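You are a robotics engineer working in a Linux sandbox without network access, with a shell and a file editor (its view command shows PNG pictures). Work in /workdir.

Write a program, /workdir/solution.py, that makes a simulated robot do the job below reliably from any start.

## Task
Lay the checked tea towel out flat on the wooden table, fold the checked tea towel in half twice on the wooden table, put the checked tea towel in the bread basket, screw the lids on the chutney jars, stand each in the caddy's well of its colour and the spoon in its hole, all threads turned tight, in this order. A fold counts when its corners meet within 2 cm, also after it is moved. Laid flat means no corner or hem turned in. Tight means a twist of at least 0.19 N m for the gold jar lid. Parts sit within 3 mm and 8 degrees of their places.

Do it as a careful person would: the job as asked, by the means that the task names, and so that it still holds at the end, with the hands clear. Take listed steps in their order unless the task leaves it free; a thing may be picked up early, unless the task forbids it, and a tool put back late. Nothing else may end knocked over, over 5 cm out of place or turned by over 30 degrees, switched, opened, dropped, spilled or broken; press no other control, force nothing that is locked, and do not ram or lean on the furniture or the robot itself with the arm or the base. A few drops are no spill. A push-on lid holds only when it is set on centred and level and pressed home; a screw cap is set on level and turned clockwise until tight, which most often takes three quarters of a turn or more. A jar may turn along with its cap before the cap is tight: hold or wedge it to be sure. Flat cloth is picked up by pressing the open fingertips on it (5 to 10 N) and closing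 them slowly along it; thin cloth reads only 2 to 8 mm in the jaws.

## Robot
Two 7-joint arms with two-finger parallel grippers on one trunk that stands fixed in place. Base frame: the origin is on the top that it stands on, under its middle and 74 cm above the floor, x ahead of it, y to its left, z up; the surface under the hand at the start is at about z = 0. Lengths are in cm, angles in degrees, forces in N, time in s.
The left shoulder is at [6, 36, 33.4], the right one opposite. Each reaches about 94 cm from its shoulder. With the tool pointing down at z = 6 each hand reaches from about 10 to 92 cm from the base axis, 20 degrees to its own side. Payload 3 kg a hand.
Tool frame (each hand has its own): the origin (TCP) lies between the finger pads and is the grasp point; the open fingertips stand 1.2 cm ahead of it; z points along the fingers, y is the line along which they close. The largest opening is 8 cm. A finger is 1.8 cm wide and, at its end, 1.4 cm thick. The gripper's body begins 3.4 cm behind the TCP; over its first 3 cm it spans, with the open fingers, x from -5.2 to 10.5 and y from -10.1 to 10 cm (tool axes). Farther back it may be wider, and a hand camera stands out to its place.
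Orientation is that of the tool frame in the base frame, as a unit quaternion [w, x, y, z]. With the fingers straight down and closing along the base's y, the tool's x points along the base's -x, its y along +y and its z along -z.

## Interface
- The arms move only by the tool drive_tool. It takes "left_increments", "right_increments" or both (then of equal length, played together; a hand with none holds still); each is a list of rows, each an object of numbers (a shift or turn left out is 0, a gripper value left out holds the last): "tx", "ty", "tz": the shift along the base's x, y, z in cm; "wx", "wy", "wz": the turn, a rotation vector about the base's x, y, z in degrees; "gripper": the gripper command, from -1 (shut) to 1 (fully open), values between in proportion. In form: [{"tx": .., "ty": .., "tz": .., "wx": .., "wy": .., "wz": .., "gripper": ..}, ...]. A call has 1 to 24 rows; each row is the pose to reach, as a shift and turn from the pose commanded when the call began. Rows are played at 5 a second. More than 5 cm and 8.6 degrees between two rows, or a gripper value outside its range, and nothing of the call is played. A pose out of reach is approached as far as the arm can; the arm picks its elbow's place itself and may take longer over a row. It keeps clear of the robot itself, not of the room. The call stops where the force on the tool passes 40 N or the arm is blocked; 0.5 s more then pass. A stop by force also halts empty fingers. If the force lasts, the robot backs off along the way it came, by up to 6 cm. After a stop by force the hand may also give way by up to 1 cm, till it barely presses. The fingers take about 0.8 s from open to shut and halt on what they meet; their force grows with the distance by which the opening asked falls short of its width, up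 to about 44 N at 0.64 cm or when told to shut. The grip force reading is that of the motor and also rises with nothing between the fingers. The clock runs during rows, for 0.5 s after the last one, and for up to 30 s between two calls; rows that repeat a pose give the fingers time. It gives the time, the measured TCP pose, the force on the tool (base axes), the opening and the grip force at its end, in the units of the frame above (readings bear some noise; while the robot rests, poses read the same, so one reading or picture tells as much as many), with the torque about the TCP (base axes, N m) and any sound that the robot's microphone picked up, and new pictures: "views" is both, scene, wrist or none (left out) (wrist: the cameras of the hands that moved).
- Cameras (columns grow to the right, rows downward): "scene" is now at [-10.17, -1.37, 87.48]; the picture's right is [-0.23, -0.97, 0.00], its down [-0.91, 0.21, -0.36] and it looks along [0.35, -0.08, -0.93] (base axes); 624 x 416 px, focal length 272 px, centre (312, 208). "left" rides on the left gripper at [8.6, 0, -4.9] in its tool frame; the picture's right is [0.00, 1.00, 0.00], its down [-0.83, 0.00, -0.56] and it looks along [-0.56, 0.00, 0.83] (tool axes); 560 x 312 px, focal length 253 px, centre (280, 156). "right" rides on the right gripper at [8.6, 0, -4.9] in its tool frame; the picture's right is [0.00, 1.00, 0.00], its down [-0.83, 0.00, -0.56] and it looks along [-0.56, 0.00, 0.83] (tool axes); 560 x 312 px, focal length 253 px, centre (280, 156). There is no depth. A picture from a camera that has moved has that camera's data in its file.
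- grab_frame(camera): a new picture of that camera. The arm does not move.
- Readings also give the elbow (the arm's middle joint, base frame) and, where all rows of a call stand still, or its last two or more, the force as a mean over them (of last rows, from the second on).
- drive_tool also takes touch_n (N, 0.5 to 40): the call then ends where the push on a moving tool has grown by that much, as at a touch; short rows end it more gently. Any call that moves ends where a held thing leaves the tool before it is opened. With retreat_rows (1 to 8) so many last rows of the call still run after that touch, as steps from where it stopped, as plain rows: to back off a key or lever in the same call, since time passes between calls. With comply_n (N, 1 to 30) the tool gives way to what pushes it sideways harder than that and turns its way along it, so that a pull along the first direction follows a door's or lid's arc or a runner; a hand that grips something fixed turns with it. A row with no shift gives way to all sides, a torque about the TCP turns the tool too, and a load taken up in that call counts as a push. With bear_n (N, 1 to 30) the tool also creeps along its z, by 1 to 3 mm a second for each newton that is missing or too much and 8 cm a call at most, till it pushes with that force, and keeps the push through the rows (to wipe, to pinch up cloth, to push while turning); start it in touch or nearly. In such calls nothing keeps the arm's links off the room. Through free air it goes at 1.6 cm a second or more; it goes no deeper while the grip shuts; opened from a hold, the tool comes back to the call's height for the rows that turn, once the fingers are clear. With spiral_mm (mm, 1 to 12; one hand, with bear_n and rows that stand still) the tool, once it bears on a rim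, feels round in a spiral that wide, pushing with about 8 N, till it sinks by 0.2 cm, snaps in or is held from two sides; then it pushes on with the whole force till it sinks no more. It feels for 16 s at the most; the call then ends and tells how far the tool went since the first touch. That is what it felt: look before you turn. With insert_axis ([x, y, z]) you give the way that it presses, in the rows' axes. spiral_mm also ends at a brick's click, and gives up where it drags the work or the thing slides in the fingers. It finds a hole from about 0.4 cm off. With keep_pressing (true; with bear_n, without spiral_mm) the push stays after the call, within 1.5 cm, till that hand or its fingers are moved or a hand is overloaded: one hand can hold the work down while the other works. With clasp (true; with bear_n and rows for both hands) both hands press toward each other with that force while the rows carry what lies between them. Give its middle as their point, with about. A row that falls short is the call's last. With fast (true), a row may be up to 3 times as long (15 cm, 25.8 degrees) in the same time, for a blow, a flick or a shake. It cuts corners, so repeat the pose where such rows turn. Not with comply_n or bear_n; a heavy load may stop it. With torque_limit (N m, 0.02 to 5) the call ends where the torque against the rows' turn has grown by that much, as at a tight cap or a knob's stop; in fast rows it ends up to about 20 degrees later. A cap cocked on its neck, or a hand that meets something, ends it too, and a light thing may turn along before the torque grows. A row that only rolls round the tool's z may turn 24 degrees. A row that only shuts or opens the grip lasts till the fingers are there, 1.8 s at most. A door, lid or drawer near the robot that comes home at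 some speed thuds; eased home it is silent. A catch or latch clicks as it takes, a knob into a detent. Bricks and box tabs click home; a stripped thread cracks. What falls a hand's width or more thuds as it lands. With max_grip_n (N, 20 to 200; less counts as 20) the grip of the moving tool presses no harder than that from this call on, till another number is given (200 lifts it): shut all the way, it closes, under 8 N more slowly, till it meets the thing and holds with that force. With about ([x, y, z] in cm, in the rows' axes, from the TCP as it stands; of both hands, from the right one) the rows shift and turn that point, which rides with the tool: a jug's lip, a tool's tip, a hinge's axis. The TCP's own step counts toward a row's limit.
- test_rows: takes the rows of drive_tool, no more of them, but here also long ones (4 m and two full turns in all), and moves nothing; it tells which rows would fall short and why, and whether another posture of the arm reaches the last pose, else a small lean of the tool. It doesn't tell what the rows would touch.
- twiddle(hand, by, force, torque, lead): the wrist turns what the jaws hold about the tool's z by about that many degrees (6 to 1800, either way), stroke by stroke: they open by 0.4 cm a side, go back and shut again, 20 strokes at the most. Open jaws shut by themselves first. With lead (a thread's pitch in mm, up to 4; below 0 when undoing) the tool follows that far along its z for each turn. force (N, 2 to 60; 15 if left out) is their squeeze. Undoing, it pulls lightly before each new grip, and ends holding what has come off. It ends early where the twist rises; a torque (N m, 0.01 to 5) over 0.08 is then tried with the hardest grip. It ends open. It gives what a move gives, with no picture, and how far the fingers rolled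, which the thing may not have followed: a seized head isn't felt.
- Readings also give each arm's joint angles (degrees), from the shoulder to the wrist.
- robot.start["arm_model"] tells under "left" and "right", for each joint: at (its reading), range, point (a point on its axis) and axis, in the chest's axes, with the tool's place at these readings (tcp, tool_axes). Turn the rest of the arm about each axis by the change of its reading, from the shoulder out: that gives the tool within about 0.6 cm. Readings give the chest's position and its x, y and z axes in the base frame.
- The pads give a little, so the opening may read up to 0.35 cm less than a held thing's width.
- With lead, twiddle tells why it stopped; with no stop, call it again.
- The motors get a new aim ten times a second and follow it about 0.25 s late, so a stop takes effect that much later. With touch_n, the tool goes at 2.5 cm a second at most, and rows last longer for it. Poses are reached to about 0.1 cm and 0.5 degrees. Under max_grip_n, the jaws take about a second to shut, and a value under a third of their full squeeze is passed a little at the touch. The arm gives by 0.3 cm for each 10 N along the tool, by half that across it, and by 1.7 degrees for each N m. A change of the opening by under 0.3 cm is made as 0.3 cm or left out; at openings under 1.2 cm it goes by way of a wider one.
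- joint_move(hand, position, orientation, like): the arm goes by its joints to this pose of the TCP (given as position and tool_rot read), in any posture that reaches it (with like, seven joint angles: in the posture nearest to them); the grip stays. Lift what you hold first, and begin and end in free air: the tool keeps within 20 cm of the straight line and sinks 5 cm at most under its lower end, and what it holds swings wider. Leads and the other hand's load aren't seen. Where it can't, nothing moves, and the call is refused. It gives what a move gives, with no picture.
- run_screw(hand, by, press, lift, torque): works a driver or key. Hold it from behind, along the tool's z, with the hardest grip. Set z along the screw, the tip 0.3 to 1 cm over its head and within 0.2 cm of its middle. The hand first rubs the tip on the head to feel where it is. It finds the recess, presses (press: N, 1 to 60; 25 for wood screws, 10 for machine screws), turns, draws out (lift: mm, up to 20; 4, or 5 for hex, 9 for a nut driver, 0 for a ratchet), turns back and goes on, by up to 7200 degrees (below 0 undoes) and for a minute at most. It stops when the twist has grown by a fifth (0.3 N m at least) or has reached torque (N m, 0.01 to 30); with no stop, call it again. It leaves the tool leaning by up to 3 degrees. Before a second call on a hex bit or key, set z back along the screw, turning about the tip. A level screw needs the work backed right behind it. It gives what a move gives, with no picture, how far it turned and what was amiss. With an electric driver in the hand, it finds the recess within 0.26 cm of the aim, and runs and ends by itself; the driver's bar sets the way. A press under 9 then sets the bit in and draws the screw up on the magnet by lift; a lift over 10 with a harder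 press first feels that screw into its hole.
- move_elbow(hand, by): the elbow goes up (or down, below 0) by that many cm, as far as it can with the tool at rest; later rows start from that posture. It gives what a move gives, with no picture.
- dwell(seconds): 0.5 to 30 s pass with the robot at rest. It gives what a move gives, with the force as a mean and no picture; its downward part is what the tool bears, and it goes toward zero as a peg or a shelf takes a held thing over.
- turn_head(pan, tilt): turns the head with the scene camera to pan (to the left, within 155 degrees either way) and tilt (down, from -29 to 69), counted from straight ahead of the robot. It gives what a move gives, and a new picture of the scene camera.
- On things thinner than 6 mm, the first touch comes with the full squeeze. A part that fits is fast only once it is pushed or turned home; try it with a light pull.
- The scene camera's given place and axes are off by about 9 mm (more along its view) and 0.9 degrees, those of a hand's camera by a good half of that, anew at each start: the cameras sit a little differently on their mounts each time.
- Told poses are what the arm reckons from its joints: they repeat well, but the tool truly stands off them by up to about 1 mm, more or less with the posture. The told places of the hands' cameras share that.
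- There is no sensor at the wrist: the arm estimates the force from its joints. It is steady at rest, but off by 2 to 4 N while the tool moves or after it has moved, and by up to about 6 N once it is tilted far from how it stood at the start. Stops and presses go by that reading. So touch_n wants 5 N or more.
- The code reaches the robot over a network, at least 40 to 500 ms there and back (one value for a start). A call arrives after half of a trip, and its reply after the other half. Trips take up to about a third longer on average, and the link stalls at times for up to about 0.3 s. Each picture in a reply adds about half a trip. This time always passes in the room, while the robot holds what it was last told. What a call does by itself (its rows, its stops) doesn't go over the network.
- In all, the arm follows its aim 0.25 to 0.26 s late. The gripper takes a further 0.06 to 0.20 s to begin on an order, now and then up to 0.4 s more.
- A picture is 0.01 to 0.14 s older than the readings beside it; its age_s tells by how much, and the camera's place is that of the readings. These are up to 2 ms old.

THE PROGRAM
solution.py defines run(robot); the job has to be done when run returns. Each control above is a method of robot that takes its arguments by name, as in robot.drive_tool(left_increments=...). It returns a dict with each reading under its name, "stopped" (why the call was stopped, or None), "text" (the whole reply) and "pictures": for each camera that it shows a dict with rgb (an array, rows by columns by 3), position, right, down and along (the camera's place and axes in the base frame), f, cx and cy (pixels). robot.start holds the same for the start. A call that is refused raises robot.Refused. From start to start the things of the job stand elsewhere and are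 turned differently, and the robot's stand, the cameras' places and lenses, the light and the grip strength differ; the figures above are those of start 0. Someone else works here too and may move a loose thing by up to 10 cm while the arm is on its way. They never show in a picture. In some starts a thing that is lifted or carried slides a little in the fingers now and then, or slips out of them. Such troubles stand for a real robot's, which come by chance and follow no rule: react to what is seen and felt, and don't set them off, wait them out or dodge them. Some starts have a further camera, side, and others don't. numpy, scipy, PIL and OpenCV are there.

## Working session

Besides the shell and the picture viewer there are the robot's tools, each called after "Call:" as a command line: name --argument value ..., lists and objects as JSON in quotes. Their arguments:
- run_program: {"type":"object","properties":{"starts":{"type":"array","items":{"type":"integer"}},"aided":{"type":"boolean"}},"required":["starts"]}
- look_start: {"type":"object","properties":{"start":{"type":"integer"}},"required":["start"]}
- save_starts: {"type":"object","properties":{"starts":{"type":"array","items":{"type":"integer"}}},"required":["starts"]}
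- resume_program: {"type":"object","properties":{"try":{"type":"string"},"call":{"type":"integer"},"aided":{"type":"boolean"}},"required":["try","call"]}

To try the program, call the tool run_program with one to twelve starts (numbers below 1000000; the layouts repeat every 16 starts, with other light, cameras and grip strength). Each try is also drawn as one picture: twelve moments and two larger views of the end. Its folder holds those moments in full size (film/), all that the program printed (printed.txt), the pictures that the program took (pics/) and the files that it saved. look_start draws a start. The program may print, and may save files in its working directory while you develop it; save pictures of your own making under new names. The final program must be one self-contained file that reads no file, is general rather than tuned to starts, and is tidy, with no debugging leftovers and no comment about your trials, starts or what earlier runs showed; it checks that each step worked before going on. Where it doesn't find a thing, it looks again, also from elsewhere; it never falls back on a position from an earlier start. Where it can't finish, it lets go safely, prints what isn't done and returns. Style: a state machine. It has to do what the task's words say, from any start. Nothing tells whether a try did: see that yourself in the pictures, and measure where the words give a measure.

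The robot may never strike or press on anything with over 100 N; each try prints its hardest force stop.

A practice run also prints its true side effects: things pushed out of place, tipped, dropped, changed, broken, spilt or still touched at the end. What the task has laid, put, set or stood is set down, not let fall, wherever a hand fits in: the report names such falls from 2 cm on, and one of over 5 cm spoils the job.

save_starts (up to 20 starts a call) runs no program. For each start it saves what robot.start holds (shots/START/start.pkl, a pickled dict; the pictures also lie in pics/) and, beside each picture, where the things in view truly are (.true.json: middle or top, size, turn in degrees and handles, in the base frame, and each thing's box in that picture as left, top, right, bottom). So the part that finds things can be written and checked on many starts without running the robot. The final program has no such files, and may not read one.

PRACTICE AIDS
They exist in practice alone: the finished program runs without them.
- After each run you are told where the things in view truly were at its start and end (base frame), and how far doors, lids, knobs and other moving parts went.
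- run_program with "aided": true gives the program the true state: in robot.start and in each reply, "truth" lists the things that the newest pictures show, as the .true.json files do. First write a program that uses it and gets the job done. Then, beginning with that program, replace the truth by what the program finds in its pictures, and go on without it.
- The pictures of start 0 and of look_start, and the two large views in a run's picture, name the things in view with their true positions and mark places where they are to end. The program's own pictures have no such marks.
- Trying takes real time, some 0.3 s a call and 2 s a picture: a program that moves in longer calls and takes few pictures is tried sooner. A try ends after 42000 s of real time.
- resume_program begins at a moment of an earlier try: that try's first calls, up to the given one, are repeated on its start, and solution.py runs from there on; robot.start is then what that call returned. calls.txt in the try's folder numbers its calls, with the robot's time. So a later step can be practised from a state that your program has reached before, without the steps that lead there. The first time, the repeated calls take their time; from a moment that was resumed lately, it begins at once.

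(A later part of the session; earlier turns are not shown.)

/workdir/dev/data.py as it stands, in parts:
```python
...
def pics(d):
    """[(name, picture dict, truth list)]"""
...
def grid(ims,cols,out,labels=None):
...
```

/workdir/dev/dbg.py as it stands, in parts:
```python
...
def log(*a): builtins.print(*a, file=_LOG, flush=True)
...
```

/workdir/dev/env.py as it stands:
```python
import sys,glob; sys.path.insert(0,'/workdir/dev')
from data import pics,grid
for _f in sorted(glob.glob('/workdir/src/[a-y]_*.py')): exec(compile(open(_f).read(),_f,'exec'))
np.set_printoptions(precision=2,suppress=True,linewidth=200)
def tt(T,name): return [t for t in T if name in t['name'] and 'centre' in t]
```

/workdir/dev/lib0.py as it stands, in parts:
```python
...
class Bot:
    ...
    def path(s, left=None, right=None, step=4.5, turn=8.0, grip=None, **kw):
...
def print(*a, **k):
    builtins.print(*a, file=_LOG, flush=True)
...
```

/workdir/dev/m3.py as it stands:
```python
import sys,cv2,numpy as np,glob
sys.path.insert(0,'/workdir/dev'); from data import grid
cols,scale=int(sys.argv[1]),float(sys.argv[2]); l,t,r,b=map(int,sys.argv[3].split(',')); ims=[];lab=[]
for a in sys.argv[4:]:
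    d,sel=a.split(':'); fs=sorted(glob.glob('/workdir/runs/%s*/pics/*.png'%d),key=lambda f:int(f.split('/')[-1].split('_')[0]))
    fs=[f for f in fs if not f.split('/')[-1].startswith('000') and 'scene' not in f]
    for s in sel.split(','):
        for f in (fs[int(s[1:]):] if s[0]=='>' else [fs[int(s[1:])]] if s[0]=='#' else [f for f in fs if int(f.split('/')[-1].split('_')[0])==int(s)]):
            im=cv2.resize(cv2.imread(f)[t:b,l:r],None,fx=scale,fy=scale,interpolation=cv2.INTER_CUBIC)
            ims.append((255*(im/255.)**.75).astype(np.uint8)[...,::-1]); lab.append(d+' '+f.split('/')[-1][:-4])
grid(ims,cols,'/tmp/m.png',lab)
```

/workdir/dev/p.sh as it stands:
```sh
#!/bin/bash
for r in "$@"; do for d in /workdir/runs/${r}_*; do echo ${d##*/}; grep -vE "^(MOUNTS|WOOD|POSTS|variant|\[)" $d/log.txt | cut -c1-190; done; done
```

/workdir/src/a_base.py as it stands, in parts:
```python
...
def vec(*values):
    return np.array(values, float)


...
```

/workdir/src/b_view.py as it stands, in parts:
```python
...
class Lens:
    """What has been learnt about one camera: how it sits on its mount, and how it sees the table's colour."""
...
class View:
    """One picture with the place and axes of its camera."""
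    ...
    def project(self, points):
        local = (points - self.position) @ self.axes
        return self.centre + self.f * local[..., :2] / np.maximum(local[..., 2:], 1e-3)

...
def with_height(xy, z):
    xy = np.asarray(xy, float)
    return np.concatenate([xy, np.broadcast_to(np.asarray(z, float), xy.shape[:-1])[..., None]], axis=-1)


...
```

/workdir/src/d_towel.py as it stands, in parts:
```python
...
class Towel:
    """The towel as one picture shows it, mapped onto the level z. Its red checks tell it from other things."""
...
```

```bash
cd /workdir && dev/p.sh 174; python3 dev/m3.py 3 0.8 0,0,560,312 '174:>1'; cat src/h_jars.py
```

```text
174_start37
open_flap  370.6 call 225
   look o True [56.08 45.37] 20.1x16.5 y-1.9 s4.28 e0.26 (66.0,36.9|0.88) (46.5,54.0|0.68) 
         open 0.26 top 3.9 [[65.9,52.8,-0.1],[66.3,52.4,-0.5],[65.5,53.5,0.2],[66.0,52.6,0.4]] SPREAD 1.53
   look o True [56.27 45.42] 20.2x16.8 y-0.3 s0.60 e0.92 (46.0,37.2|0.89) (66.2,54.0|0.79) (46.5,53.9|0.76) 
         open 0.26 top 1.8 [[66.1,52.9,-0.1],[66.5,52.5,-0.5],[65.8,53.6,0.7],[66.3,52.7,0.0]] SPREAD 1.77
survey  397.7 call 237
   look o True [56.29 45.36] 20.3x16.8 y-0.2 s0.71 e0.92 (45.9,37.3|0.89) (66.3,53.8|0.77) (46.5,53.9|0.74) 
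         open 0.26 top 1.8 [[66.1,52.9,-0.1],[66.5,52.5,-0.5],[65.8,53.6,0.7],[66.3,52.7,0.0]] SPREAD 1.77
take_corners  399.4 call 240
   grip left 0.43
   shut c2 [65.9 53.7  1. ] 3:(0.5,-0.7,-0.1) 0:(0.3,-0.7,-0.2) 1:(0.6,-1.0,-0.3) SPREAD 1.20 mid [56.8, 45.8, 0.4] w 0.43 2.73 call 246
hand_over  417.2 call 247
   basket (array([ 18., -58.]), 7) ([17.9, -57.8], 7.0)
   grip right 0.46
   shut c2 [ 36.7 -13.7  30.6] 3:(0.5,-0.7,-0.1) 0:(0.5,-0.6,-0.1) 1:(0.8,-0.9,0.2) SPREAD 1.22 mid [37.3, -14.5, 18.6] w 0.43 0.46 call 257
   given c2 [ 35.8 -14.3  30.4] 3:(1.5,0.0,0.1) 0:(1.6,0.2,0.1) 1:(2.4,0.1,0.2) SPREAD 2.41 mid [37.4, -14.7, 18.5] w 3.02 0.46 call 263
put_in_basket  450.5 call 263
   free c2 [ 26.8 -49.    1.6] 3:(0.7,-0.3,-0.6) 0:(1.1,-0.3,-0.8) 1:(1.5,-0.3,-1.0) SPREAD 1.83 mid [21.1, -59.3, 1.1] w 3.02 2.97 call 270
check_basket  465.4 call 270
   basket (array([ 18., -58.]), 7) ([17.9, -57.8], 7.0)
SETBACK the towel does not lie inside the basket
SETBACK the towel does not lie inside the basket
end call 273


# ---------------------------------------------------------------- the jars and the spoon

BENCH = vec(22, 10)  # about the middle between the tray and the caddy
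LID_OPENING = 6.5
THREAD_DEPTH = 0.23  # a lid sinks at least this far as it runs down its thread
SPOON_GRIP_HEIGHT, SPOON_LEAN = 8.3, -40.0
SPOON_WAITS = pose((58, 40), 12, 0, SPOON_LEAN)
OPEN, CAPPED, TIGHT, STOOD = "open", "capped", "tight", "stood"


class JarWork:
    """States for the jars and the spoon. Each one returns the state that follows.

    The spoon stands too close to the jars for a hand to work on them, so the left hand takes it
    first and holds it aside while the right hand closes the jars and stands them in the caddy.
    """

    def __init__(self, worker):
        self.worker = worker
        self.caddy = None
        self.jars = {}  # colour: middle
        self.stage = dict.fromkeys(COLOURS, OPEN)
        self.lids = []  # (middle, level of the top) of the loose lids
        self.loose_height = {}  # colour: the hand's height while it bore on the lid before the first turn
        self.holder = None
        self.spoon_tip = None  # where the held spoon's tip is from the TCP, ahead and to the left
        self.spoon_turn = 0.0
        self.spoon_stood = False
        self.colour = COLOURS[0]  # the jar that is being worked on
        self.taken_at = None  # the pose at which the right hand took what it holds

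    def undone(self):
        steps = [f"screwing the lid on the {c} jar" for c in COLOURS if self.stage[c] in (OPEN, CAPPED)]
        steps += [f"standing the {c} jar in its well" for c in COLOURS if self.stage[c] != STOOD]
        return steps + ([] if self.spoon_stood else ["standing the spoon in its hole"])

    # ---- looking

    def search(self, hand, find, what, first=None):
        """Looks down from one place after another until `find` sees what it is after."""
        places = [(BENCH + vec(*shift), 36) for shift in ((0, 0), (6, -9), (7, 7), (-4, -5), (18, 0))]
        for xy, height in ([first] if first else []) + places:
            try:
                found = find(self.worker.look_down(hand, xy, height, -26.0))
            except Setback:
                continue
            if found is not None:
                return found
        raise Setback(f"{what} is not to be seen")

    def calibrate_cameras(self):
        """Learns how each hand's camera sits, from views of the caddy at several turns and heights."""
        worker = self.worker
        worker.move(left=[pose((45, 10), 32, -20), PARKED["left"]], right=PARKED["right"])
        for hand, side in (("right", 1), ("left", -1)):
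            worker.lenses[hand].mount = np.zeros(6)
            self.caddy = Caddy(*self.search(hand, lambda view: find_empty_wells(view, BENCH, 25), "the caddy"))
            sightings = []
            for yaw, ahead, height, lean in ((140, 0, 23, -22), (105, 5, 34, -30), (90, -3, 23, -24),
                                             (40, -9, 24, -12), (10, 4, 34, -32), (-25, 0, 23, -30)):
                goal = view_pose(self.caddy.centre + ahead * toward(side * yaw), height, side * yaw, lean)
                path = worker.route(hand, goal, 16.0)
                if path is not None:
                    worker.move(**{hand: path})
                    view = worker.view(hand)
                    wells = find_empty_wells(view, self.caddy.centre, 12)
                    sightings += [] if wells is None else [(view, np.array(wells))]
            if len(sightings) < 3 or calibrate(worker.lenses[hand], sightings) > 0.25:
                raise Setback(f"the {hand} camera's views of the caddy don't agree")
            worker.park(hand)

    def take_stock(self, view):
        """Notes where the caddy, the jars and the loose lids are; None unless this view shows them all."""
        lids = find_lids(view, BENCH, 30)
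        caddy = self.caddy_in(view, lids)
        if caddy is None:
            return None
        jars = {c: caddy.wells[c] if self.stage[c] == STOOD else find_open_jar(view, c, BENCH, 30, caddy)
                for c in COLOURS}
        high = [xy for xy, level in lids if level > 5 and all(j is None or norm(xy - j) > 2 for j in jars.values())]
        covered = [c for c in COLOURS if jars[c] is None]
        if len(high) < len(covered) or any(c not in self.jars for c in covered):
            return None
        choice = min(itertools.permutations(high, len(covered)),
                     key=lambda spots: sum(norm(xy - self.jars[c]) ** 0.5 for c, xy in zip(covered, spots)))
        jars.update(zip(covered, choice))
        loose = [(xy, level) for xy, level in lids if all(norm(xy - jar) > 2 for jar in jars.values())]
        stage = {c: CAPPED if c in covered and self.stage[c] == OPEN else self.stage[c] for c in COLOURS}
        stage.update({c: OPEN for c in COLOURS if c not in covered and stage[c] != STOOD})
        if not loose and OPEN in stage.values():
            return None
        self.caddy, self.jars, self.lids, self.stage = caddy, jars, loose, stage
        return True

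    def caddy_in(self, view, lids):
        """The caddy, from its empty wells and from the lids of the jars that stand in it."""
        if STOOD not in self.stage.values():
            wells = find_empty_wells(view, self.caddy.centre, 16)
            return wells and Caddy(*wells)
        top = WELL_FLOOR + CLOSED_JAR_HEIGHT
        tops = [view.ground(view.project(with_height(xy, level)), top) for xy, level in lids if level > 5]
        options = [tops if self.stage[c] == STOOD else
                   [find_well(view, xy) for xy in find_discs(view, c, WELL_FLOOR, 2.1, self.caddy.wells[c], 14)]
                   for c in COLOURS]
        caddies = [Caddy(green, red) for green, red in itertools.product(*options)
                   if green is not None and red is not None and abs(norm(red - green) - 2 * WELL_OFFSET) < 0.5]
        caddies = [caddy for caddy in caddies if caddy.along @ self.caddy.along > 0.5]
        return min(caddies, key=lambda caddy: norm(caddy.centre - self.caddy.centre), default=None)

    def find_caddy(self, hand):
        near = (self.caddy.centre, 24)
        self.caddy = self.search(hand, lambda v: self.caddy_in(v, find_lids(v, BENCH, 30)), "the caddy", near)

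    def find_jar(self, over):
        """Measures where the jar in hand stands, from straight above it."""
        near = self.jars[self.colour]
        view = self.worker.look_down("right", near, 21, over=over)
        if self.stage[self.colour] == OPEN:
            jar = find_open_jar(view, self.colour, near, 2.0, self.caddy)
        else:
            jar = find_lid(view, near, TRAY_FLOOR + CLOSED_JAR_HEIGHT)
        if jar is None:
            raise Setback(f"the {self.colour} jar is no longer where it was")
        self.jars[self.colour] = jar
        return jar

    def posts(self, but):
        """What stands on the table, as upright posts, leaving out the thing at `but`."""
        posts = [(*xy, LID_RADIUS, 6.3) for xy in self.jars.values()] + [(*xy, LID_RADIUS, z) for xy, z in self.lids]
        posts = [post for post in posts if norm(post[:2] - but) > 1.5]
        if norm(self.holder - but) > 1.5:
            posts.append((*self.holder, 1.2, HOLDER_TOP))
        if norm(self.caddy.centre - but) > 6.5:
            posts += [(*(self.caddy.centre + d * self.caddy.along), 4.4, CADDY_TOP) for d in (-4, 0, 4)]
        return posts

    # ---- states

    def choose_step(self):
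        if self.spoon_stood:
            return self.check_result
        if self.spoon_tip is None:
            return self.take_spoon
        if not self.worker.holds("left", 0.4, 1.2):
            self.spoon_tip = None
            raise Setback("the spoon has slipped from the hand")
        if all(stage == STOOD for stage in self.stage.values()):
            return self.stand_spoon
        self.worker.raise_elbows(*HANDS)
        self.search("right", self.take_stock, "a jar, a lid or the caddy")
        for stage, state, order in ((CAPPED, self.screw_lid, COLOURS), (OPEN, self.cap_jar, COLOURS),
                                    (TIGHT, self.stand_jar, COLOURS[::-1])):
            for self.colour in order:
                if self.stage[self.colour] == stage:
                    return state
        return self.choose_step

    def take_spoon(self):
        worker = self.worker
        worker.park("right")
        self.search("left", self.take_stock, "a jar, a lid or the caddy")
        self.holder = self.search("left", lambda view: find_spoon(view, BENCH, 22), "the spoon")
        square = nearest_turn(heading(self.jars["green"] - self.jars["red"]) - 90, -90, 180)
        yaws = sorted(range(-130, -45, 3), key=lambda yaw: abs(yaw - square) / 100 - min(1.0, clearance(
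            pose(self.holder, SPOON_GRIP_HEIGHT, yaw, SPOON_LEAN), 3, self.posts(self.holder))))
        over = SPOON_TOP + 4
        looks = [view_pose(self.holder + 6.5 * toward(yaw), 26, yaw, SPOON_LEAN) for yaw in yaws]
        yaw = worker.travel("left", looks, over, opening=3.0)[3]
        foot = find_spoon(worker.view("left"), self.holder, 2.5)
        if foot is None:
            raise Setback("the spoon is no longer where it was")

        grasp = pose(foot, SPOON_GRIP_HEIGHT, yaw, SPOON_LEAN)
        worker.move(left=[at_height(backed_off(grasp, 5), over), backed_off(grasp, 5)])
        if not worker.move(left=grasp, step=1.5, touch_n=8):
            worker.move(left=backed_off(grasp, 5))
            raise Setback("something is in the way to the spoon")
        worker.grip("left", 0, max_grip_n=30)
        if not worker.holds("left", 0.4, 1.2):
            worker.grip("left", 3.0)
            worker.move(left=backed_off(grasp, 5))
            raise Setback("the fingers missed the spoon")
        grasp = worker.pose("left")
        self.holder, self.spoon_tip, self.spoon_turn = foot, np.zeros(2), yaw - square
        worker.move(left=shifted(grasp, z=3), step=1.0)
        worker.move(left=[shifted(grasp, z=7), view_pose(foot, grasp[2] + 16.3, yaw, SPOON_LEAN)], step=2.5)
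        socket = find_hole(worker.view("left"), foot, HOLDER_TOP)
        offset = (foot if socket is None else socket) - grasp[:2]
        self.spoon_tip = vec(offset @ toward(yaw), offset @ toward(yaw + 90))
        worker.move(left=[pose((40, 22), 16, yaw, SPOON_LEAN), SPOON_WAITS], step=3.0)
        return self.choose_step

    def take_lid(self, lid, top):
        """Takes a lid by its rim with the right hand, at a turn and lean that keep clear of its neighbours."""
        worker, posts, z = self.worker, self.posts(lid), top + 0.1
        middle = mid_yaw("right", lid)
        grasps = [pose(lid, z, yaw, lean) for yaw in np.arange(middle - 130, middle + 101, 10) for lean in (0, 12, 20)]
        grasps.sort(key=lambda g: abs(g[3] - 110) / 300 + g[4] / 100 - min(0.8, clearance(g, LID_OPENING, posts)))
        worker.travel("right", HUB["right"], over=12, opening=LID_OPENING)
        grasp = next((g for g in grasps[:40] if worker.reaches("right", [at_height(g, z + 9), g])), None)
        if grasp is None:
            raise Setback("the lid is out of reach")
        worker.move(right=at_height(grasp, z + 9))
        lid = find_lid(worker.view("right"), lid, top, reach=1.2)
        if lid is None:
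            raise Setback("the lid is no longer where it was")
        worker.move(right=pose(lid, z + 5, *grasp[3:]))
        if worker.feel_down("right", z - 0.5, step=1.0) > z + 0.75:
            raise Setback("the fingers did not get down beside the lid")
        worker.move(right=shifted(worker.pose("right"), z=0.1))
        self.close_on("lid")
        worker.lift("right", z + 8, step=2.0)

    def close_on(self, what):
        self.worker.grip("right", 0, max_grip_n=200)
        if not self.worker.holds("right", 4.9, 5.7):
            raise Setback(f"the fingers missed the {what}")
        self.taken_at = self.worker.pose("right")

    def let_go(self, z):
        self.worker.grip("right", LID_OPENING + 0.3)
        self.taken_at = None
        self.worker.lift("right", z)

    def cap_jar(self):
        worker = self.worker
        lid, top = min(self.lids, key=lambda found: norm(found[0] - self.jars[self.colour]))
        self.take_lid(lid, top)
        lean, rest = self.taken_at[4], self.taken_at[2] - top + TRAY_FLOOR + JAR_HEIGHT + 0.7
        jar = self.find_jar(over=11)
        worker.travel("right", [pose(jar, rest + 1.8, yaw, lean) for yaw in (90, 50, 130)], over=10)
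        if not rest - 0.9 < worker.feel_down("right", rest - 1.0, step=0.3) < rest + 1.4:
            raise Setback("the lid did not come to rest on the jar")
        self.let_go(11)
        self.stage[self.colour] = CAPPED
        self.loose_height.pop(self.colour, None)
        return self.screw_lid

    def press_on_lid(self, jar):
        """Sets the open fingertips on the lid and bears on it; returns the hand's height."""
        worker, lowest = self.worker, CLOSED_JAR_HEIGHT + FINGERTIP
        starts = [pose(jar, lowest + 2.4, mid_yaw("right", jar) + turn) for turn in (135, 100, 60)]
        worker.travel("right", starts, over=lowest + 2.4, opening=3.6)
        if not lowest - 0.4 < worker.feel_down("right", lowest - 0.5, step=0.4) < lowest + 1.9:
            raise Setback("the fingertips did not meet the lid")
        worker.play({"right": [{"tz": 0.0}] * 6}, bear_n=30)
        return worker.pose("right")[2]

    def turn_lid(self, jar, angle):
        """Turns the lid while the press keeps the jar from turning along, then eases off."""
        worker, sign = self.worker, math.copysign(1, angle)
        worker.play({"right": [{"wz": sign * 10.0 * i} for i in range(1, 5)]}, bear_n=30)
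        drift, count = jar - worker.pose("right")[:2], math.ceil((abs(angle) - 40) / 13)
        rows = [{"wz": (angle - sign * 40) * i / count, "tx": drift[0] * min(1, i / 4), "ty": drift[1] * min(1, i / 4)}
                for i in range(1, count + 1)]
        worker.play({"right": rows}, bear_n=30)

    def ease_off(self):
        self.worker.play({"right": [{"tz": z} for z in (0.5, 1.0, 2.4)]})

    def screw_lid(self):
        """Runs the lid down its thread, then turns on under a firm press till the jar slips on its base."""
        jar = self.find_jar(over=11)
        loose = self.loose_height.setdefault(self.colour, self.press_on_lid(jar))
        for stroke, angle in enumerate((-235, -235, -235, -235)):
            self.turn_lid(jar, angle)
            self.ease_off()
            if loose - self.press_on_lid(jar) > THREAD_DEPTH and stroke > 0:
                self.turn_lid(jar, -60)
                self.worker.play({"right": [{"tz": -0.2, "wz": -6.0 * i} for i in range(-1, 9) if i]})
                self.ease_off()
                self.stage[self.colour] = TIGHT
                return self.choose_step
        self.ease_off()
        return self.reseat_lid

    def reseat_lid(self):
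        """Undoes a lid that would not run down, lifts it off and sets it on anew."""
        worker, jar = self.worker, self.find_jar(over=11)
        for _ in range(3):
            worker.travel("right", pose(jar, 9.3, mid_yaw("right", jar) - 110), over=9.3, opening=3.6)
            worker.feel_down("right", CLOSED_JAR_HEIGHT + FINGERTIP - 0.5, step=0.4)
            self.turn_lid(jar, 200)
            self.ease_off()
        self.lids = [(self.find_jar(over=11), TRAY_FLOOR + JAR_HEIGHT + 0.7)]
        self.stage[self.colour] = OPEN
        return self.cap_jar

    def stand_jar(self):
        worker = self.worker
        self.find_caddy("right")
        jar, well = self.find_jar(over=11), self.caddy.wells[self.colour]
        posts, z = self.posts(jar), TRAY_FLOOR + CLOSED_JAR_HEIGHT - 1.0
        across = nearest_turn(self.caddy.yaw + 90, 160, 180)
        yaws = sorted(np.arange(across - 180, across + 41, 10), key=lambda yaw: abs(yaw - across) / 300 - min(
            0.8, clearance(pose(jar, z, yaw), LID_OPENING, posts)))
        worker.travel("right", [pose(jar, z + 4, yaw) for yaw in yaws], over=z + 4, opening=LID_OPENING)
        if worker.feel_down("right", z, step=1.0) > z + 0.4:
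            raise Setback("the fingers did not get down beside the jar")
        self.close_on("jar")

        seated = self.taken_at[2] - TRAY_FLOOR + WELL_FLOOR
        path = self.way_to_well(jar, well, seated + 3.3, across)
        worker.lift("right", path[0][2], step=1.5)
        worker.move(right=path, step=2.5)
        if worker.feel_down("right", seated - 0.7, step=0.4) > seated + 0.3:
            worker.feel_down("right", seated - 0.7, step=0.3, force=9)
        if worker.pose("right")[2] > seated + 1.2:
            raise Setback("the jar did not slide into its well")
        worker.move(right=shifted(worker.pose("right"), z=0.1))
        self.let_go(12)
        view = worker.look_down("right", well, 21, over=12)
        if find_lid(view, well, WELL_FLOOR + CLOSED_JAR_HEIGHT, reach=1.0) is None:
            self.jars[self.colour] = well
            raise Setback("the jar does not stand in its well")
        self.stage[self.colour] = STOOD
        return self.choose_step

    def way_to_well(self, jar, well, z, across):
        """Poses that carry a jar low round the other jar, or else over it."""
        other = next(xy for colour, xy in self.jars.items() if colour != self.colour)
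        side = toward(self.caddy.yaw) * math.copysign(1, (jar - well) @ toward(self.caddy.yaw))
        for corners in ([well + 7 * side], [jar - 7 * side, well + 7 * side]):
            points = [jar] + corners + [well]
            line = np.concatenate([np.linspace(a, b, 20) for a, b in zip(points, points[1:])])
            if np.linalg.norm(line - other, axis=1).min() > 2 * LID_RADIUS + 1.0:
                break
        else:
            points, z = [jar, well], z + 3.6
        return [pose(jar, z, self.taken_at[3])] + [pose(xy, z, across) for xy in points[1:]]

    def stand_spoon(self):
        worker = self.worker
        worker.park("right")
        seated, depth = SPOON_GRIP_HEIGHT - TRAY_FLOOR + WELL_FLOOR, CADDY_TOP - WELL_FLOOR
        worker.travel("left", pose((38, 20), 17, -90, SPOON_LEAN), over=14, step=3.0)
        yaws = sorted(range(-150, -45, 3), key=lambda yaw: abs(yaw - self.caddy.yaw - self.spoon_turn))
        yaw = next((yaw for yaw in yaws if worker.reaches("left", [
            view_pose(self.caddy.hole, 25.5, yaw, SPOON_LEAN), pose(self.caddy.hole, seated, yaw, SPOON_LEAN)])), None)
        if yaw is None:
            raise Setback("the spoon's hole is out of reach")

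        def hole_in(view):
            caddy = self.caddy_in(view, find_lids(view, BENCH, 30))
            self.caddy = caddy or self.caddy
            return caddy and (caddy.hole, find_hole(view, caddy.hole, CADDY_TOP - 0.1))

        for height in (34, 25.5):
            worker.travel("left", view_pose(self.caddy.hole, height, yaw, SPOON_LEAN), over=16, step=3.0)
            found = hole_in(worker.view("left"))
        if found is None:
            raise Setback("the caddy is not to be seen")
        hole = found[0] if found[1] is None else (found[0] + found[1]) / 2
        aim = hole - self.spoon_tip[0] * toward(yaw) - self.spoon_tip[1] * toward(yaw + 90)

        worker.move(left=[pose(aim, seated + 8, yaw, SPOON_LEAN)], step=2.5)
        highest = 0.0
        for shift in [np.zeros(2)] + [r * toward(yaw + a) for r in (0.3, 0.6) for a in (0, 180, 90, 270, 45, 225)]:
            worker.move(left=pose(aim + shift, max(highest, seated + depth + 0.8) + 0.7, yaw, SPOON_LEAN), step=2.0)
            z = worker.feel_down("left", seated - 0.5, step=0.3)
            highest = max(highest, z)
            if z < max(seated + 1.0, highest - 1.2):
                break
            worker.lift("left", z + 1.0)
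        else:
            worker.lift("left", 17)
            raise Setback("the spoon did not find its hole")
        worker.grip("left", 3.0)
        self.spoon_tip, self.spoon_stood = None, True
        away = backed_off(worker.pose("left"), 4.5)
        worker.move(left=[away, at_height(away, SPOON_TOP + 4)], step=2.0)
        return self.check_result

    def check_result(self):
        self.find_caddy("left")
        view = self.worker.look_down("left", self.caddy.hole + 2.0 * toward(self.caddy.yaw), 28, over=17)
        self.spoon_stood = spoon_stands(view, self.caddy.hole)
        if not self.spoon_stood:
            raise Setback("the spoon does not stand in its hole")
        return None

    def recover(self):
        """Puts back what the right hand still holds, and gets it clear."""
        worker = self.worker
        if self.taken_at is not None and worker.holds("right", 4.5, 5.7):
            worker.travel("right", shifted(self.taken_at, z=2.5), over=self.taken_at[2] + 7, step=2.5)
            worker.feel_down("right", self.taken_at[2] - 1.0, step=0.4)
        if worker.pose("right")[2] < 12:
            self.let_go(12)
        self.taken_at = None


def backed_off(p, distance):
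    """The pose that lies this far back along the fingers."""
    return np.r_[p[:3] - distance * rotation(p).apply([0, 0, 1]), p[3:]]
```

View /tmp/m.png

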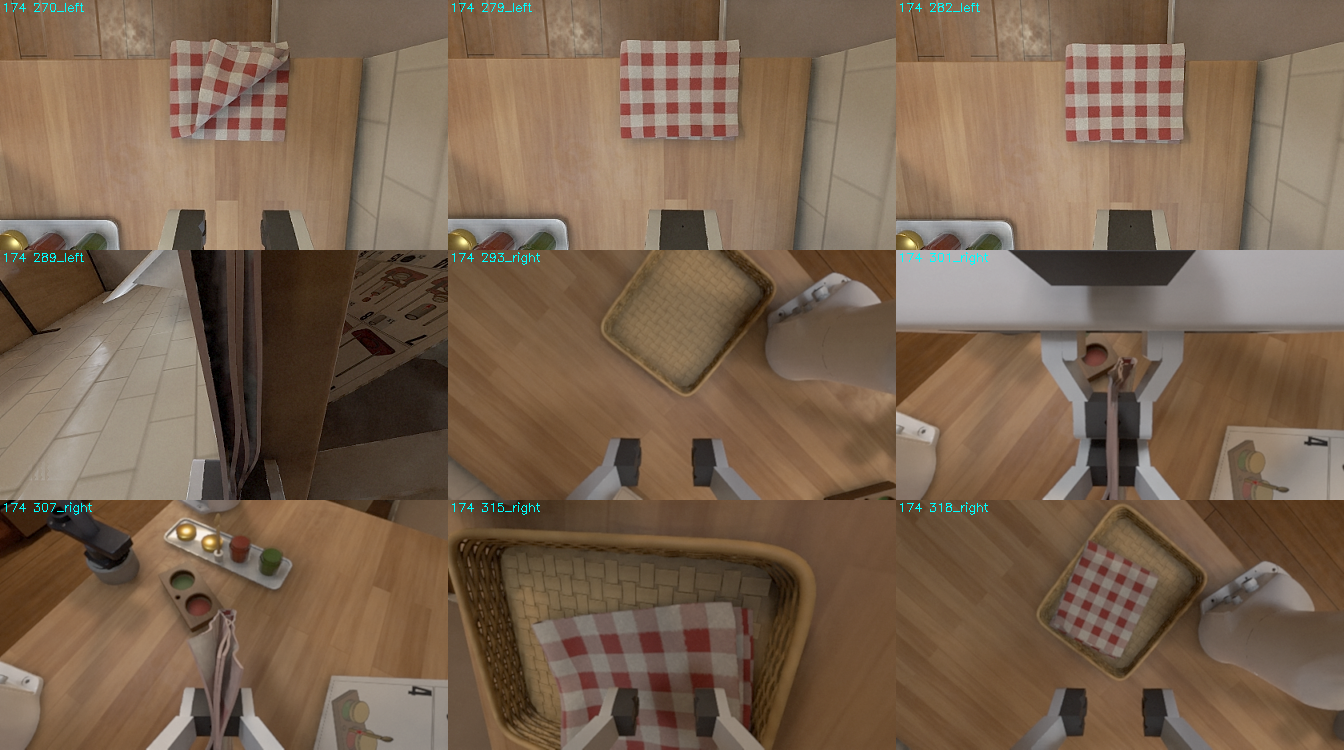

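```bash
cd /workdir; cat dev/data.py src/b_view.py src/e_basket.py; cat > /tmp/k.py <<'E'
import sys; sys.path.insert(0,'dev')
from env import *
ims=[]
for n,p,T in pics('runs/174_start37'):
    if n.startswith('318'):
        L=Lens()
        for line in open('runs/159_start37/log.txt'):
            k,_,v=line.partition(' ')
            if k=='MOUNTS': L.mount=np.array(eval(v)[1])
            if k=='WOOD': L.wood=np.array(eval(v)[1])
        v=View(p,L); t=Towel(v,vec(18,-58),z=1.5); im=p['rgb'].copy()
        im=cv2.resize(im,None,fx=3,fy=3)
        cv2.polylines(im,[(3*v.project(with_height(t.outline,1.5))).astype(np.int32)],True,(0,255,0)); ims.append(im[0:700,450:1200])
import os
for s in (36,38,42):
    fs=sorted(glob.glob('runs/159_start%d/pics/*_left.png'%s),key=lambda f:int(os.path.basename(f).split('_')[0]))
    print(s,[os.path.basename(f)[:-9] for f in fs][18:34])
grid(ims,1,'/tmp/m.png',['a'])
E
python3 /tmp/k.py; grep -hE "low flap|wiped|pressed" runs/159_start{32,35,36,37,38,39,40,41,42}/log.txt | grep -v SPREAD | cut -c1-120
```

```text
import json,pickle,glob,os,re,numpy as np,cv2
def pics(d):
    """[(name, picture dict, truth list)]"""
    times={int(l.split()[0]):float(l.split()[1]) for l in open(d+'/calls.txt') if l[0].isdigit()}
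    T=pickle.load(open(d+'/truth.pkl','rb')) if os.path.exists(d+'/truth.pkl') else None
    out=[]
    for f in sorted(glob.glob(d+'/pics/*.png')):
        n=os.path.basename(f)[:-4]; k=int(n.split('_')[0])
        if k==0: continue
        j=json.load(open(f[:-4]+'.json')); j['rgb']=cv2.imread(f)[...,::-1].copy()
        out.append([n,j,None,k])
    if T:
        G=[t[1] for t in T if t[0] is None]
        if len(G)==len(out)-1 and len(out)>10: G.insert(10,G[9])
        for o,g in zip(out,G): o[2]=g
    return [o[:3] for o in out]
def grid(ims,cols,out,labels=None):
    h=max(i.shape[0] for i in ims); w=max(i.shape[1] for i in ims); R=(len(ims)+cols-1)//cols
    M=np.zeros((R*h,cols*w,3),np.uint8)
    for k,i in enumerate(ims):
        if i.ndim==2: i=np.dstack([i]*3)
        i=np.ascontiguousarray(np.clip(i,0,255).astype(np.uint8)[...,::-1])
        if labels: cv2.putText(i,str(labels[k]),(2,11),0,.4,(255,255,0))
        M[k//cols*h:k//cols*h+i.shape[0],k%cols*w:k%cols*w+i.shape[1]]=i
    cv2.imwrite(out,M)


# ---------------------------------------------------------------- pictures

CAMERA_MOUNT = vec(8.6, 0.0, -4.9)


def view_pose(xy, height, yaw, lean=-30.0):
    """The hand's pose that puts its camera at this height straight over xy."""
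    p = pose(xy, height, yaw, lean)
    p[:3] -= rotation(p).apply(CAMERA_MOUNT)
    return p


class Lens:
    """What has been learnt about one camera: how it sits on its mount, and how it sees the table's colour."""

    def __init__(self):
        self.mount = np.zeros(6)
        self.wood = None


class View:
    """One picture with the place and axes of its camera."""

    def __init__(self, picture, lens):
        self.lens = lens
        self.rgb = np.asarray(picture["rgb"], np.float32)
        self.f, self.centre = picture["f"], vec(picture["cx"], picture["cy"]) - 0.5
        self.told_position = np.array(picture["position"], float)
        self.told_axes = Rotation.from_matrix(np.array([picture["right"], picture["down"], picture["along"]]).T)
        if lens.wood is None:
            lens.wood = np.median(log_chroma(self.rgb).reshape(-1, 2), axis=0)

    @property
    def position(self):
        return self.told_position + self.told_axes.apply(self.lens.mount[:3])

    @property
    def axes(self):
        return (self.told_axes * Rotation.from_rotvec(self.lens.mount[3:], degrees=True)).as_matrix()

    def project(self, points):
        local = (points - self.position) @ self.axes
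        return self.centre + self.f * local[..., :2] / np.maximum(local[..., 2:], 1e-3)

    def ground(self, pixels, z):
        """Where the rays of these pixels meet the level z."""
        slopes = (np.asarray(pixels, float) - self.centre) / self.f
        rays = np.concatenate([slopes, np.ones_like(slopes[..., :1])], axis=-1) @ self.axes.T
        return self.position[:2] + rays[..., :2] * (z - self.position[2]) / rays[..., 2:]

    def sample(self, xy, z):
        """The colours at a grid of places; NaN outside the picture."""
        pixels = self.project(with_height(xy, z)).astype(np.float32)
        return cv2.remap(self.rgb, np.clip(pixels, -9, 9999), None, cv2.INTER_LINEAR, borderValue=(np.nan,) * 3)

    def tint(self, rgb):
        """Redness and yellowness of colours, counted from the table's."""
        chroma = log_chroma(rgb) - self.lens.wood
        return chroma[..., 0], chroma[..., 1]


def with_height(xy, z):
    xy = np.asarray(xy, float)
    return np.concatenate([xy, np.broadcast_to(np.asarray(z, float), xy.shape[:-1])[..., None]], axis=-1)


def log_chroma(rgb):
    logs = np.log(rgb + 6.0)
    return logs[..., :2] - logs[..., 1:]


class Grid:
    """A map of part of the table; rows run along y and columns along x."""

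    def __init__(self, low, high, cell):
        self.low, self.cell = np.array(low, float), cell
        self.xy = np.stack(np.meshgrid(*(np.arange(a, b, cell) for a, b in zip(low, high))), axis=-1)

    def disc(self, radius):
        n = round(radius / self.cell)
        return (np.hypot(*np.mgrid[-n:n + 1, -n:n + 1]) <= radius / self.cell).astype(np.uint8)

    def mean_over(self, image, radius):
        disc = self.disc(radius).astype(np.float32)
        return cv2.filter2D(image.astype(np.float32), -1, disc / disc.sum(), borderType=cv2.BORDER_CONSTANT)

    def mean_where(self, image, valid, spread):
        """The mean of the valid cells round each cell; far from them, the mean of them all."""
        total, weight = (cv2.GaussianBlur(np.float32(part), (0, 0), spread / self.cell) for part in (image * valid, valid))
        return (total + 1e-3 * total.sum() / max(weight.sum(), 1e-6)) / (weight + 1e-3)

    def at(self, image, xy):
        """The image's values at these places; zero off the map."""
        cells = (np.asarray(xy, float) - self.low) / self.cell
        return ndimage.map_coordinates(image.astype(np.float32), [cells[..., 1], cells[..., 0]], order=1)


# ---------------------------------------------------------------- finding the basket

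BASKET_LENGTH, BASKET_WIDTH, BASKET_RIM, BASKET_FLOOR = 28.0, 23.0, 3.8, 0.5


def find_basket(view, near, reach):
    """The basket's rim as a rectangle, or None. Wicker is more golden than the table and all else on it."""
    grid = Grid(near - reach - 19, near + reach + 19, 0.25)
    red, yellow = view.tint(view.sample(grid.xy, BASKET_RIM))
    known = np.nan_to_num(yellow, nan=-1.0) > -0.2
    gold = np.where(known, np.clip((yellow - red) / 0.12, 0, 1) - 0.5, 0).astype(np.float32)

    def band(yaw, offset):
        """Points along the rim's straight parts, so far outside its edge."""
        along, across = (np.linspace(2.5 - size / 2, size / 2 - 2.5, 24) for size in (BASKET_LENGTH, BASKET_WIDTH))
        box = Rectangle(np.zeros(2), yaw, BASKET_LENGTH, BASKET_WIDTH)
        return np.array([box.point(along, side * (BASKET_WIDTH / 2 + offset)) for side in (-1, 1)]
                        + [box.point(side * (BASKET_LENGTH / 2 + offset), across) for side in (-1, 1)])

    def best_place(yaw):
        kernel = np.zeros((161, 161), np.float32)
        for offset in (-0.7, -0.3, 0.3, 0.7):
            columns, rows = np.rint(band(yaw, offset) / grid.cell).astype(int).reshape(-1, 2).T + 80
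            np.add.at(kernel, (rows, columns), -np.sign(offset))
        score = cv2.filter2D(gold, -1, kernel, borderType=cv2.BORDER_CONSTANT)
        best = np.unravel_index(score.argmax(), score.shape)
        return score[best], yaw, tuple(grid.xy[best])

    rough = max(map(best_place, range(-90, 90, 4)))[1]
    _, yaw, centre = max(map(best_place, range(rough - 3, rough + 4)))
    sides = (grid.at(gold, centre + band(yaw, -0.5)) - grid.at(gold, centre + band(yaw, 0.7))).mean(axis=1)
    if min(sides[:2].max(), sides[2:].max()) < 0.45 or norm(centre - near) > reach:
        return None
    return Rectangle(vec(*centre), yaw, BASKET_LENGTH, BASKET_WIDTH)
36 ['195', '199', '220', '229', '236', '242', '246', '270', '281']
38 ['202', '206', '227', '236', '243', '249', '253', '274', '285', '327', '330', '333', '339', '550', '553', '561']
42 ['196', '200', '221', '230', '237', '243', '247', '270', '281', '322', '326', '329', '335', '517', '520', '547']
   low flap 4.04 0:(-4.3,-19.6|1.8) 1:(-0.4,-19.7|0.3) 2:(-0.1,19.4|0.1) 3:(-4.3,19.3|1.8) 
   wiped 0:(-1.2,-19.4|1.8) 1:(-0.3,-19.5|0.4) 2:(-0.1,19.6|0.1) 3:(-0.0,19.0|1.5) 
   pressed 0:(-0.4,-19.6|1.1) 1:(-0.3,-19.5|0.4) 2:(-0.1,19.6|0.1) 3:(-0.0,19.0|1.5) 
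   low flap 5.08 0:(-5.3,-18.6|2.6) 1:(-0.2,-19.7|0.4) 2:(0.2,19.4|0.1) 3:(-5.3,19.7|1.8) 
   wiped 0:(-0.4,-18.7|2.0) 1:(0.5,-19.6|0.4) 2:(0.2,19.4|0.1) 3:(-0.5,19.5|1.4) 
   pressed 0:(0.6,-19.1|1.4) 1:(0.5,-19.6|0.4) 2:(0.2,19.4|0.1) 3:(-0.5,19.5|1.4) 
   low flap 4.07 0:(-4.5,-19.3|1.7) 1:(-0.1,-19.5|0.3) 2:(0.0,19.4|0.1) 3:(-4.3,19.4|1.8) 
   wiped 0:(-1.1,-19.0|1.9) 1:(0.0,-19.5|0.1) 2:(-0.1,19.5|0.1) 3:(-1.7,18.2|1.4) 
   pressed 0:(0.0,-19.3|1.2) 1:(0.1,-19.5|0.1) 2:(-0.1,19.5|0.1) 3:(-1.7,18.2|1.4) 
   low flap 3.88 0:(-4.1,-19.4|1.7) 1:(-0.3,-19.8|0.1) 2:(-0.1,19.2|0.1) 3:(-4.1,19.6|1.8) 
   wiped 0:(-0.2,-19.5|1.3) 1:(-0.2,-19.8|0.1) 2:(-0.1,19.3|0.1) 3:(-0.5,19.7|1.2) 
   pressed 0:(-0.2,-19.6|1.2) 1:(-0.2,-19.9|0.1) 2:(-0.1,19.3|0.1) 3:(-0.5,19.7|1.2) 
   low flap 4.03 0:(-4.3,-19.6|1.8) 1:(0.1,-19.6|0.1) 2:(-0.1,19.6|0.1) 3:(-4.2,19.4|1.7) 
   wiped 0:(-0.4,-19.6|1.2) 1:(0.1,-20.1|0.2) 2:(-0.1,19.5|0.1) 3:(-1.9,18.0|1.5) 
   pressed 0:(-0.3,-19.7|1.1) 1:(0.1,-20.1|0.2) 2:(-0.1,19.5|0.1) 3:(-1.9,18.0|1.5) 
   low flap 5.28 0:(-5.6,-19.8|1.8) 1:(-0.1,-19.8|0.4) 2:(-0.6,19.3|0.1) 3:(-5.6,19.4|1.8) 
   wiped 0:(0.2,-19.0|1.9) 1:(-0.1,-19.9|0.4) 2:(-0.6,19.3|0.1) 3:(-1.0,19.3|1.3) 
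   pressed 0:(0.8,-19.1|1.8) 1:(-0.0,-20.0|0.3) 2:(-0.6,19.3|0.1) 3:(-1.0,19.3|1.3) 
   low flap 4.15 0:(-4.4,-19.6|1.8) 1:(-0.3,-19.7|0.1) 2:(0.1,19.4|0.1) 3:(-4.4,19.6|1.8) 
   wiped 0:(-0.3,-19.7|1.1) 1:(-0.3,-19.8|0.1) 2:(0.1,19.4|0.1) 3:(-0.4,19.6|1.3) 
   pressed 0:(-0.3,-19.7|1.1) 1:(-0.3,-19.8|0.1) 2:(0.1,19.4|0.1) 3:(-0.4,19.6|1.3) 
   low flap 3.80 0:(-4.1,-19.5|1.9) 1:(-0.7,-19.5|0.6) 2:(0.1,19.1|0.1) 3:(-4.0,17.6|3.4) 
   wiped 0:(-0.2,-19.6|1.4) 1:(-0.6,-19.7|0.1) 2:(0.3,19.2|0.1) 3:(-0.0,19.3|0.4) 
   pressed 0:(0.0,-19.6|1.2) 1:(-0.6,-19.8|0.1) 2:(0.3,19.2|0.1) 3:(-0.0,19.3|0.4) 
   low flap 3.97 0:(-4.3,-19.4|1.6) 1:(-0.1,-19.8|0.4) 2:(0.1,19.2|0.1) 3:(-4.2,19.7|1.7) 
   wiped 0:(-1.0,-18.9|2.1) 1:(-0.1,-19.8|0.2) 2:(0.9,19.5|0.1) 3:(-0.1,18.8|1.6) 
   pressed 0:(0.3,-19.4|1.1) 1:(-0.0,-19.9|0.2) 2:(0.9,19.5|0.1) 3:(-0.1,18.8|1.6) 
   low flap 3.96 0:(-4.3,-19.4|1.9) 1:(0.1,-19.7|0.4) 2:(-0.1,19.1|0.1) 3:(-4.2,19.4|1.8) 
   wiped 0:(-0.6,-19.2|2.0) 1:(0.8,-19.7|0.3) 2:(-0.0,19.2|0.1) 3:(-1.9,18.1|1.4) 
   pressed 0:(0.7,-19.5|1.2) 1:(0.8,-19.7|0.2) 2:(-0.0,19.2|0.1) 3:(-1.9,18.1|1.4) 
```

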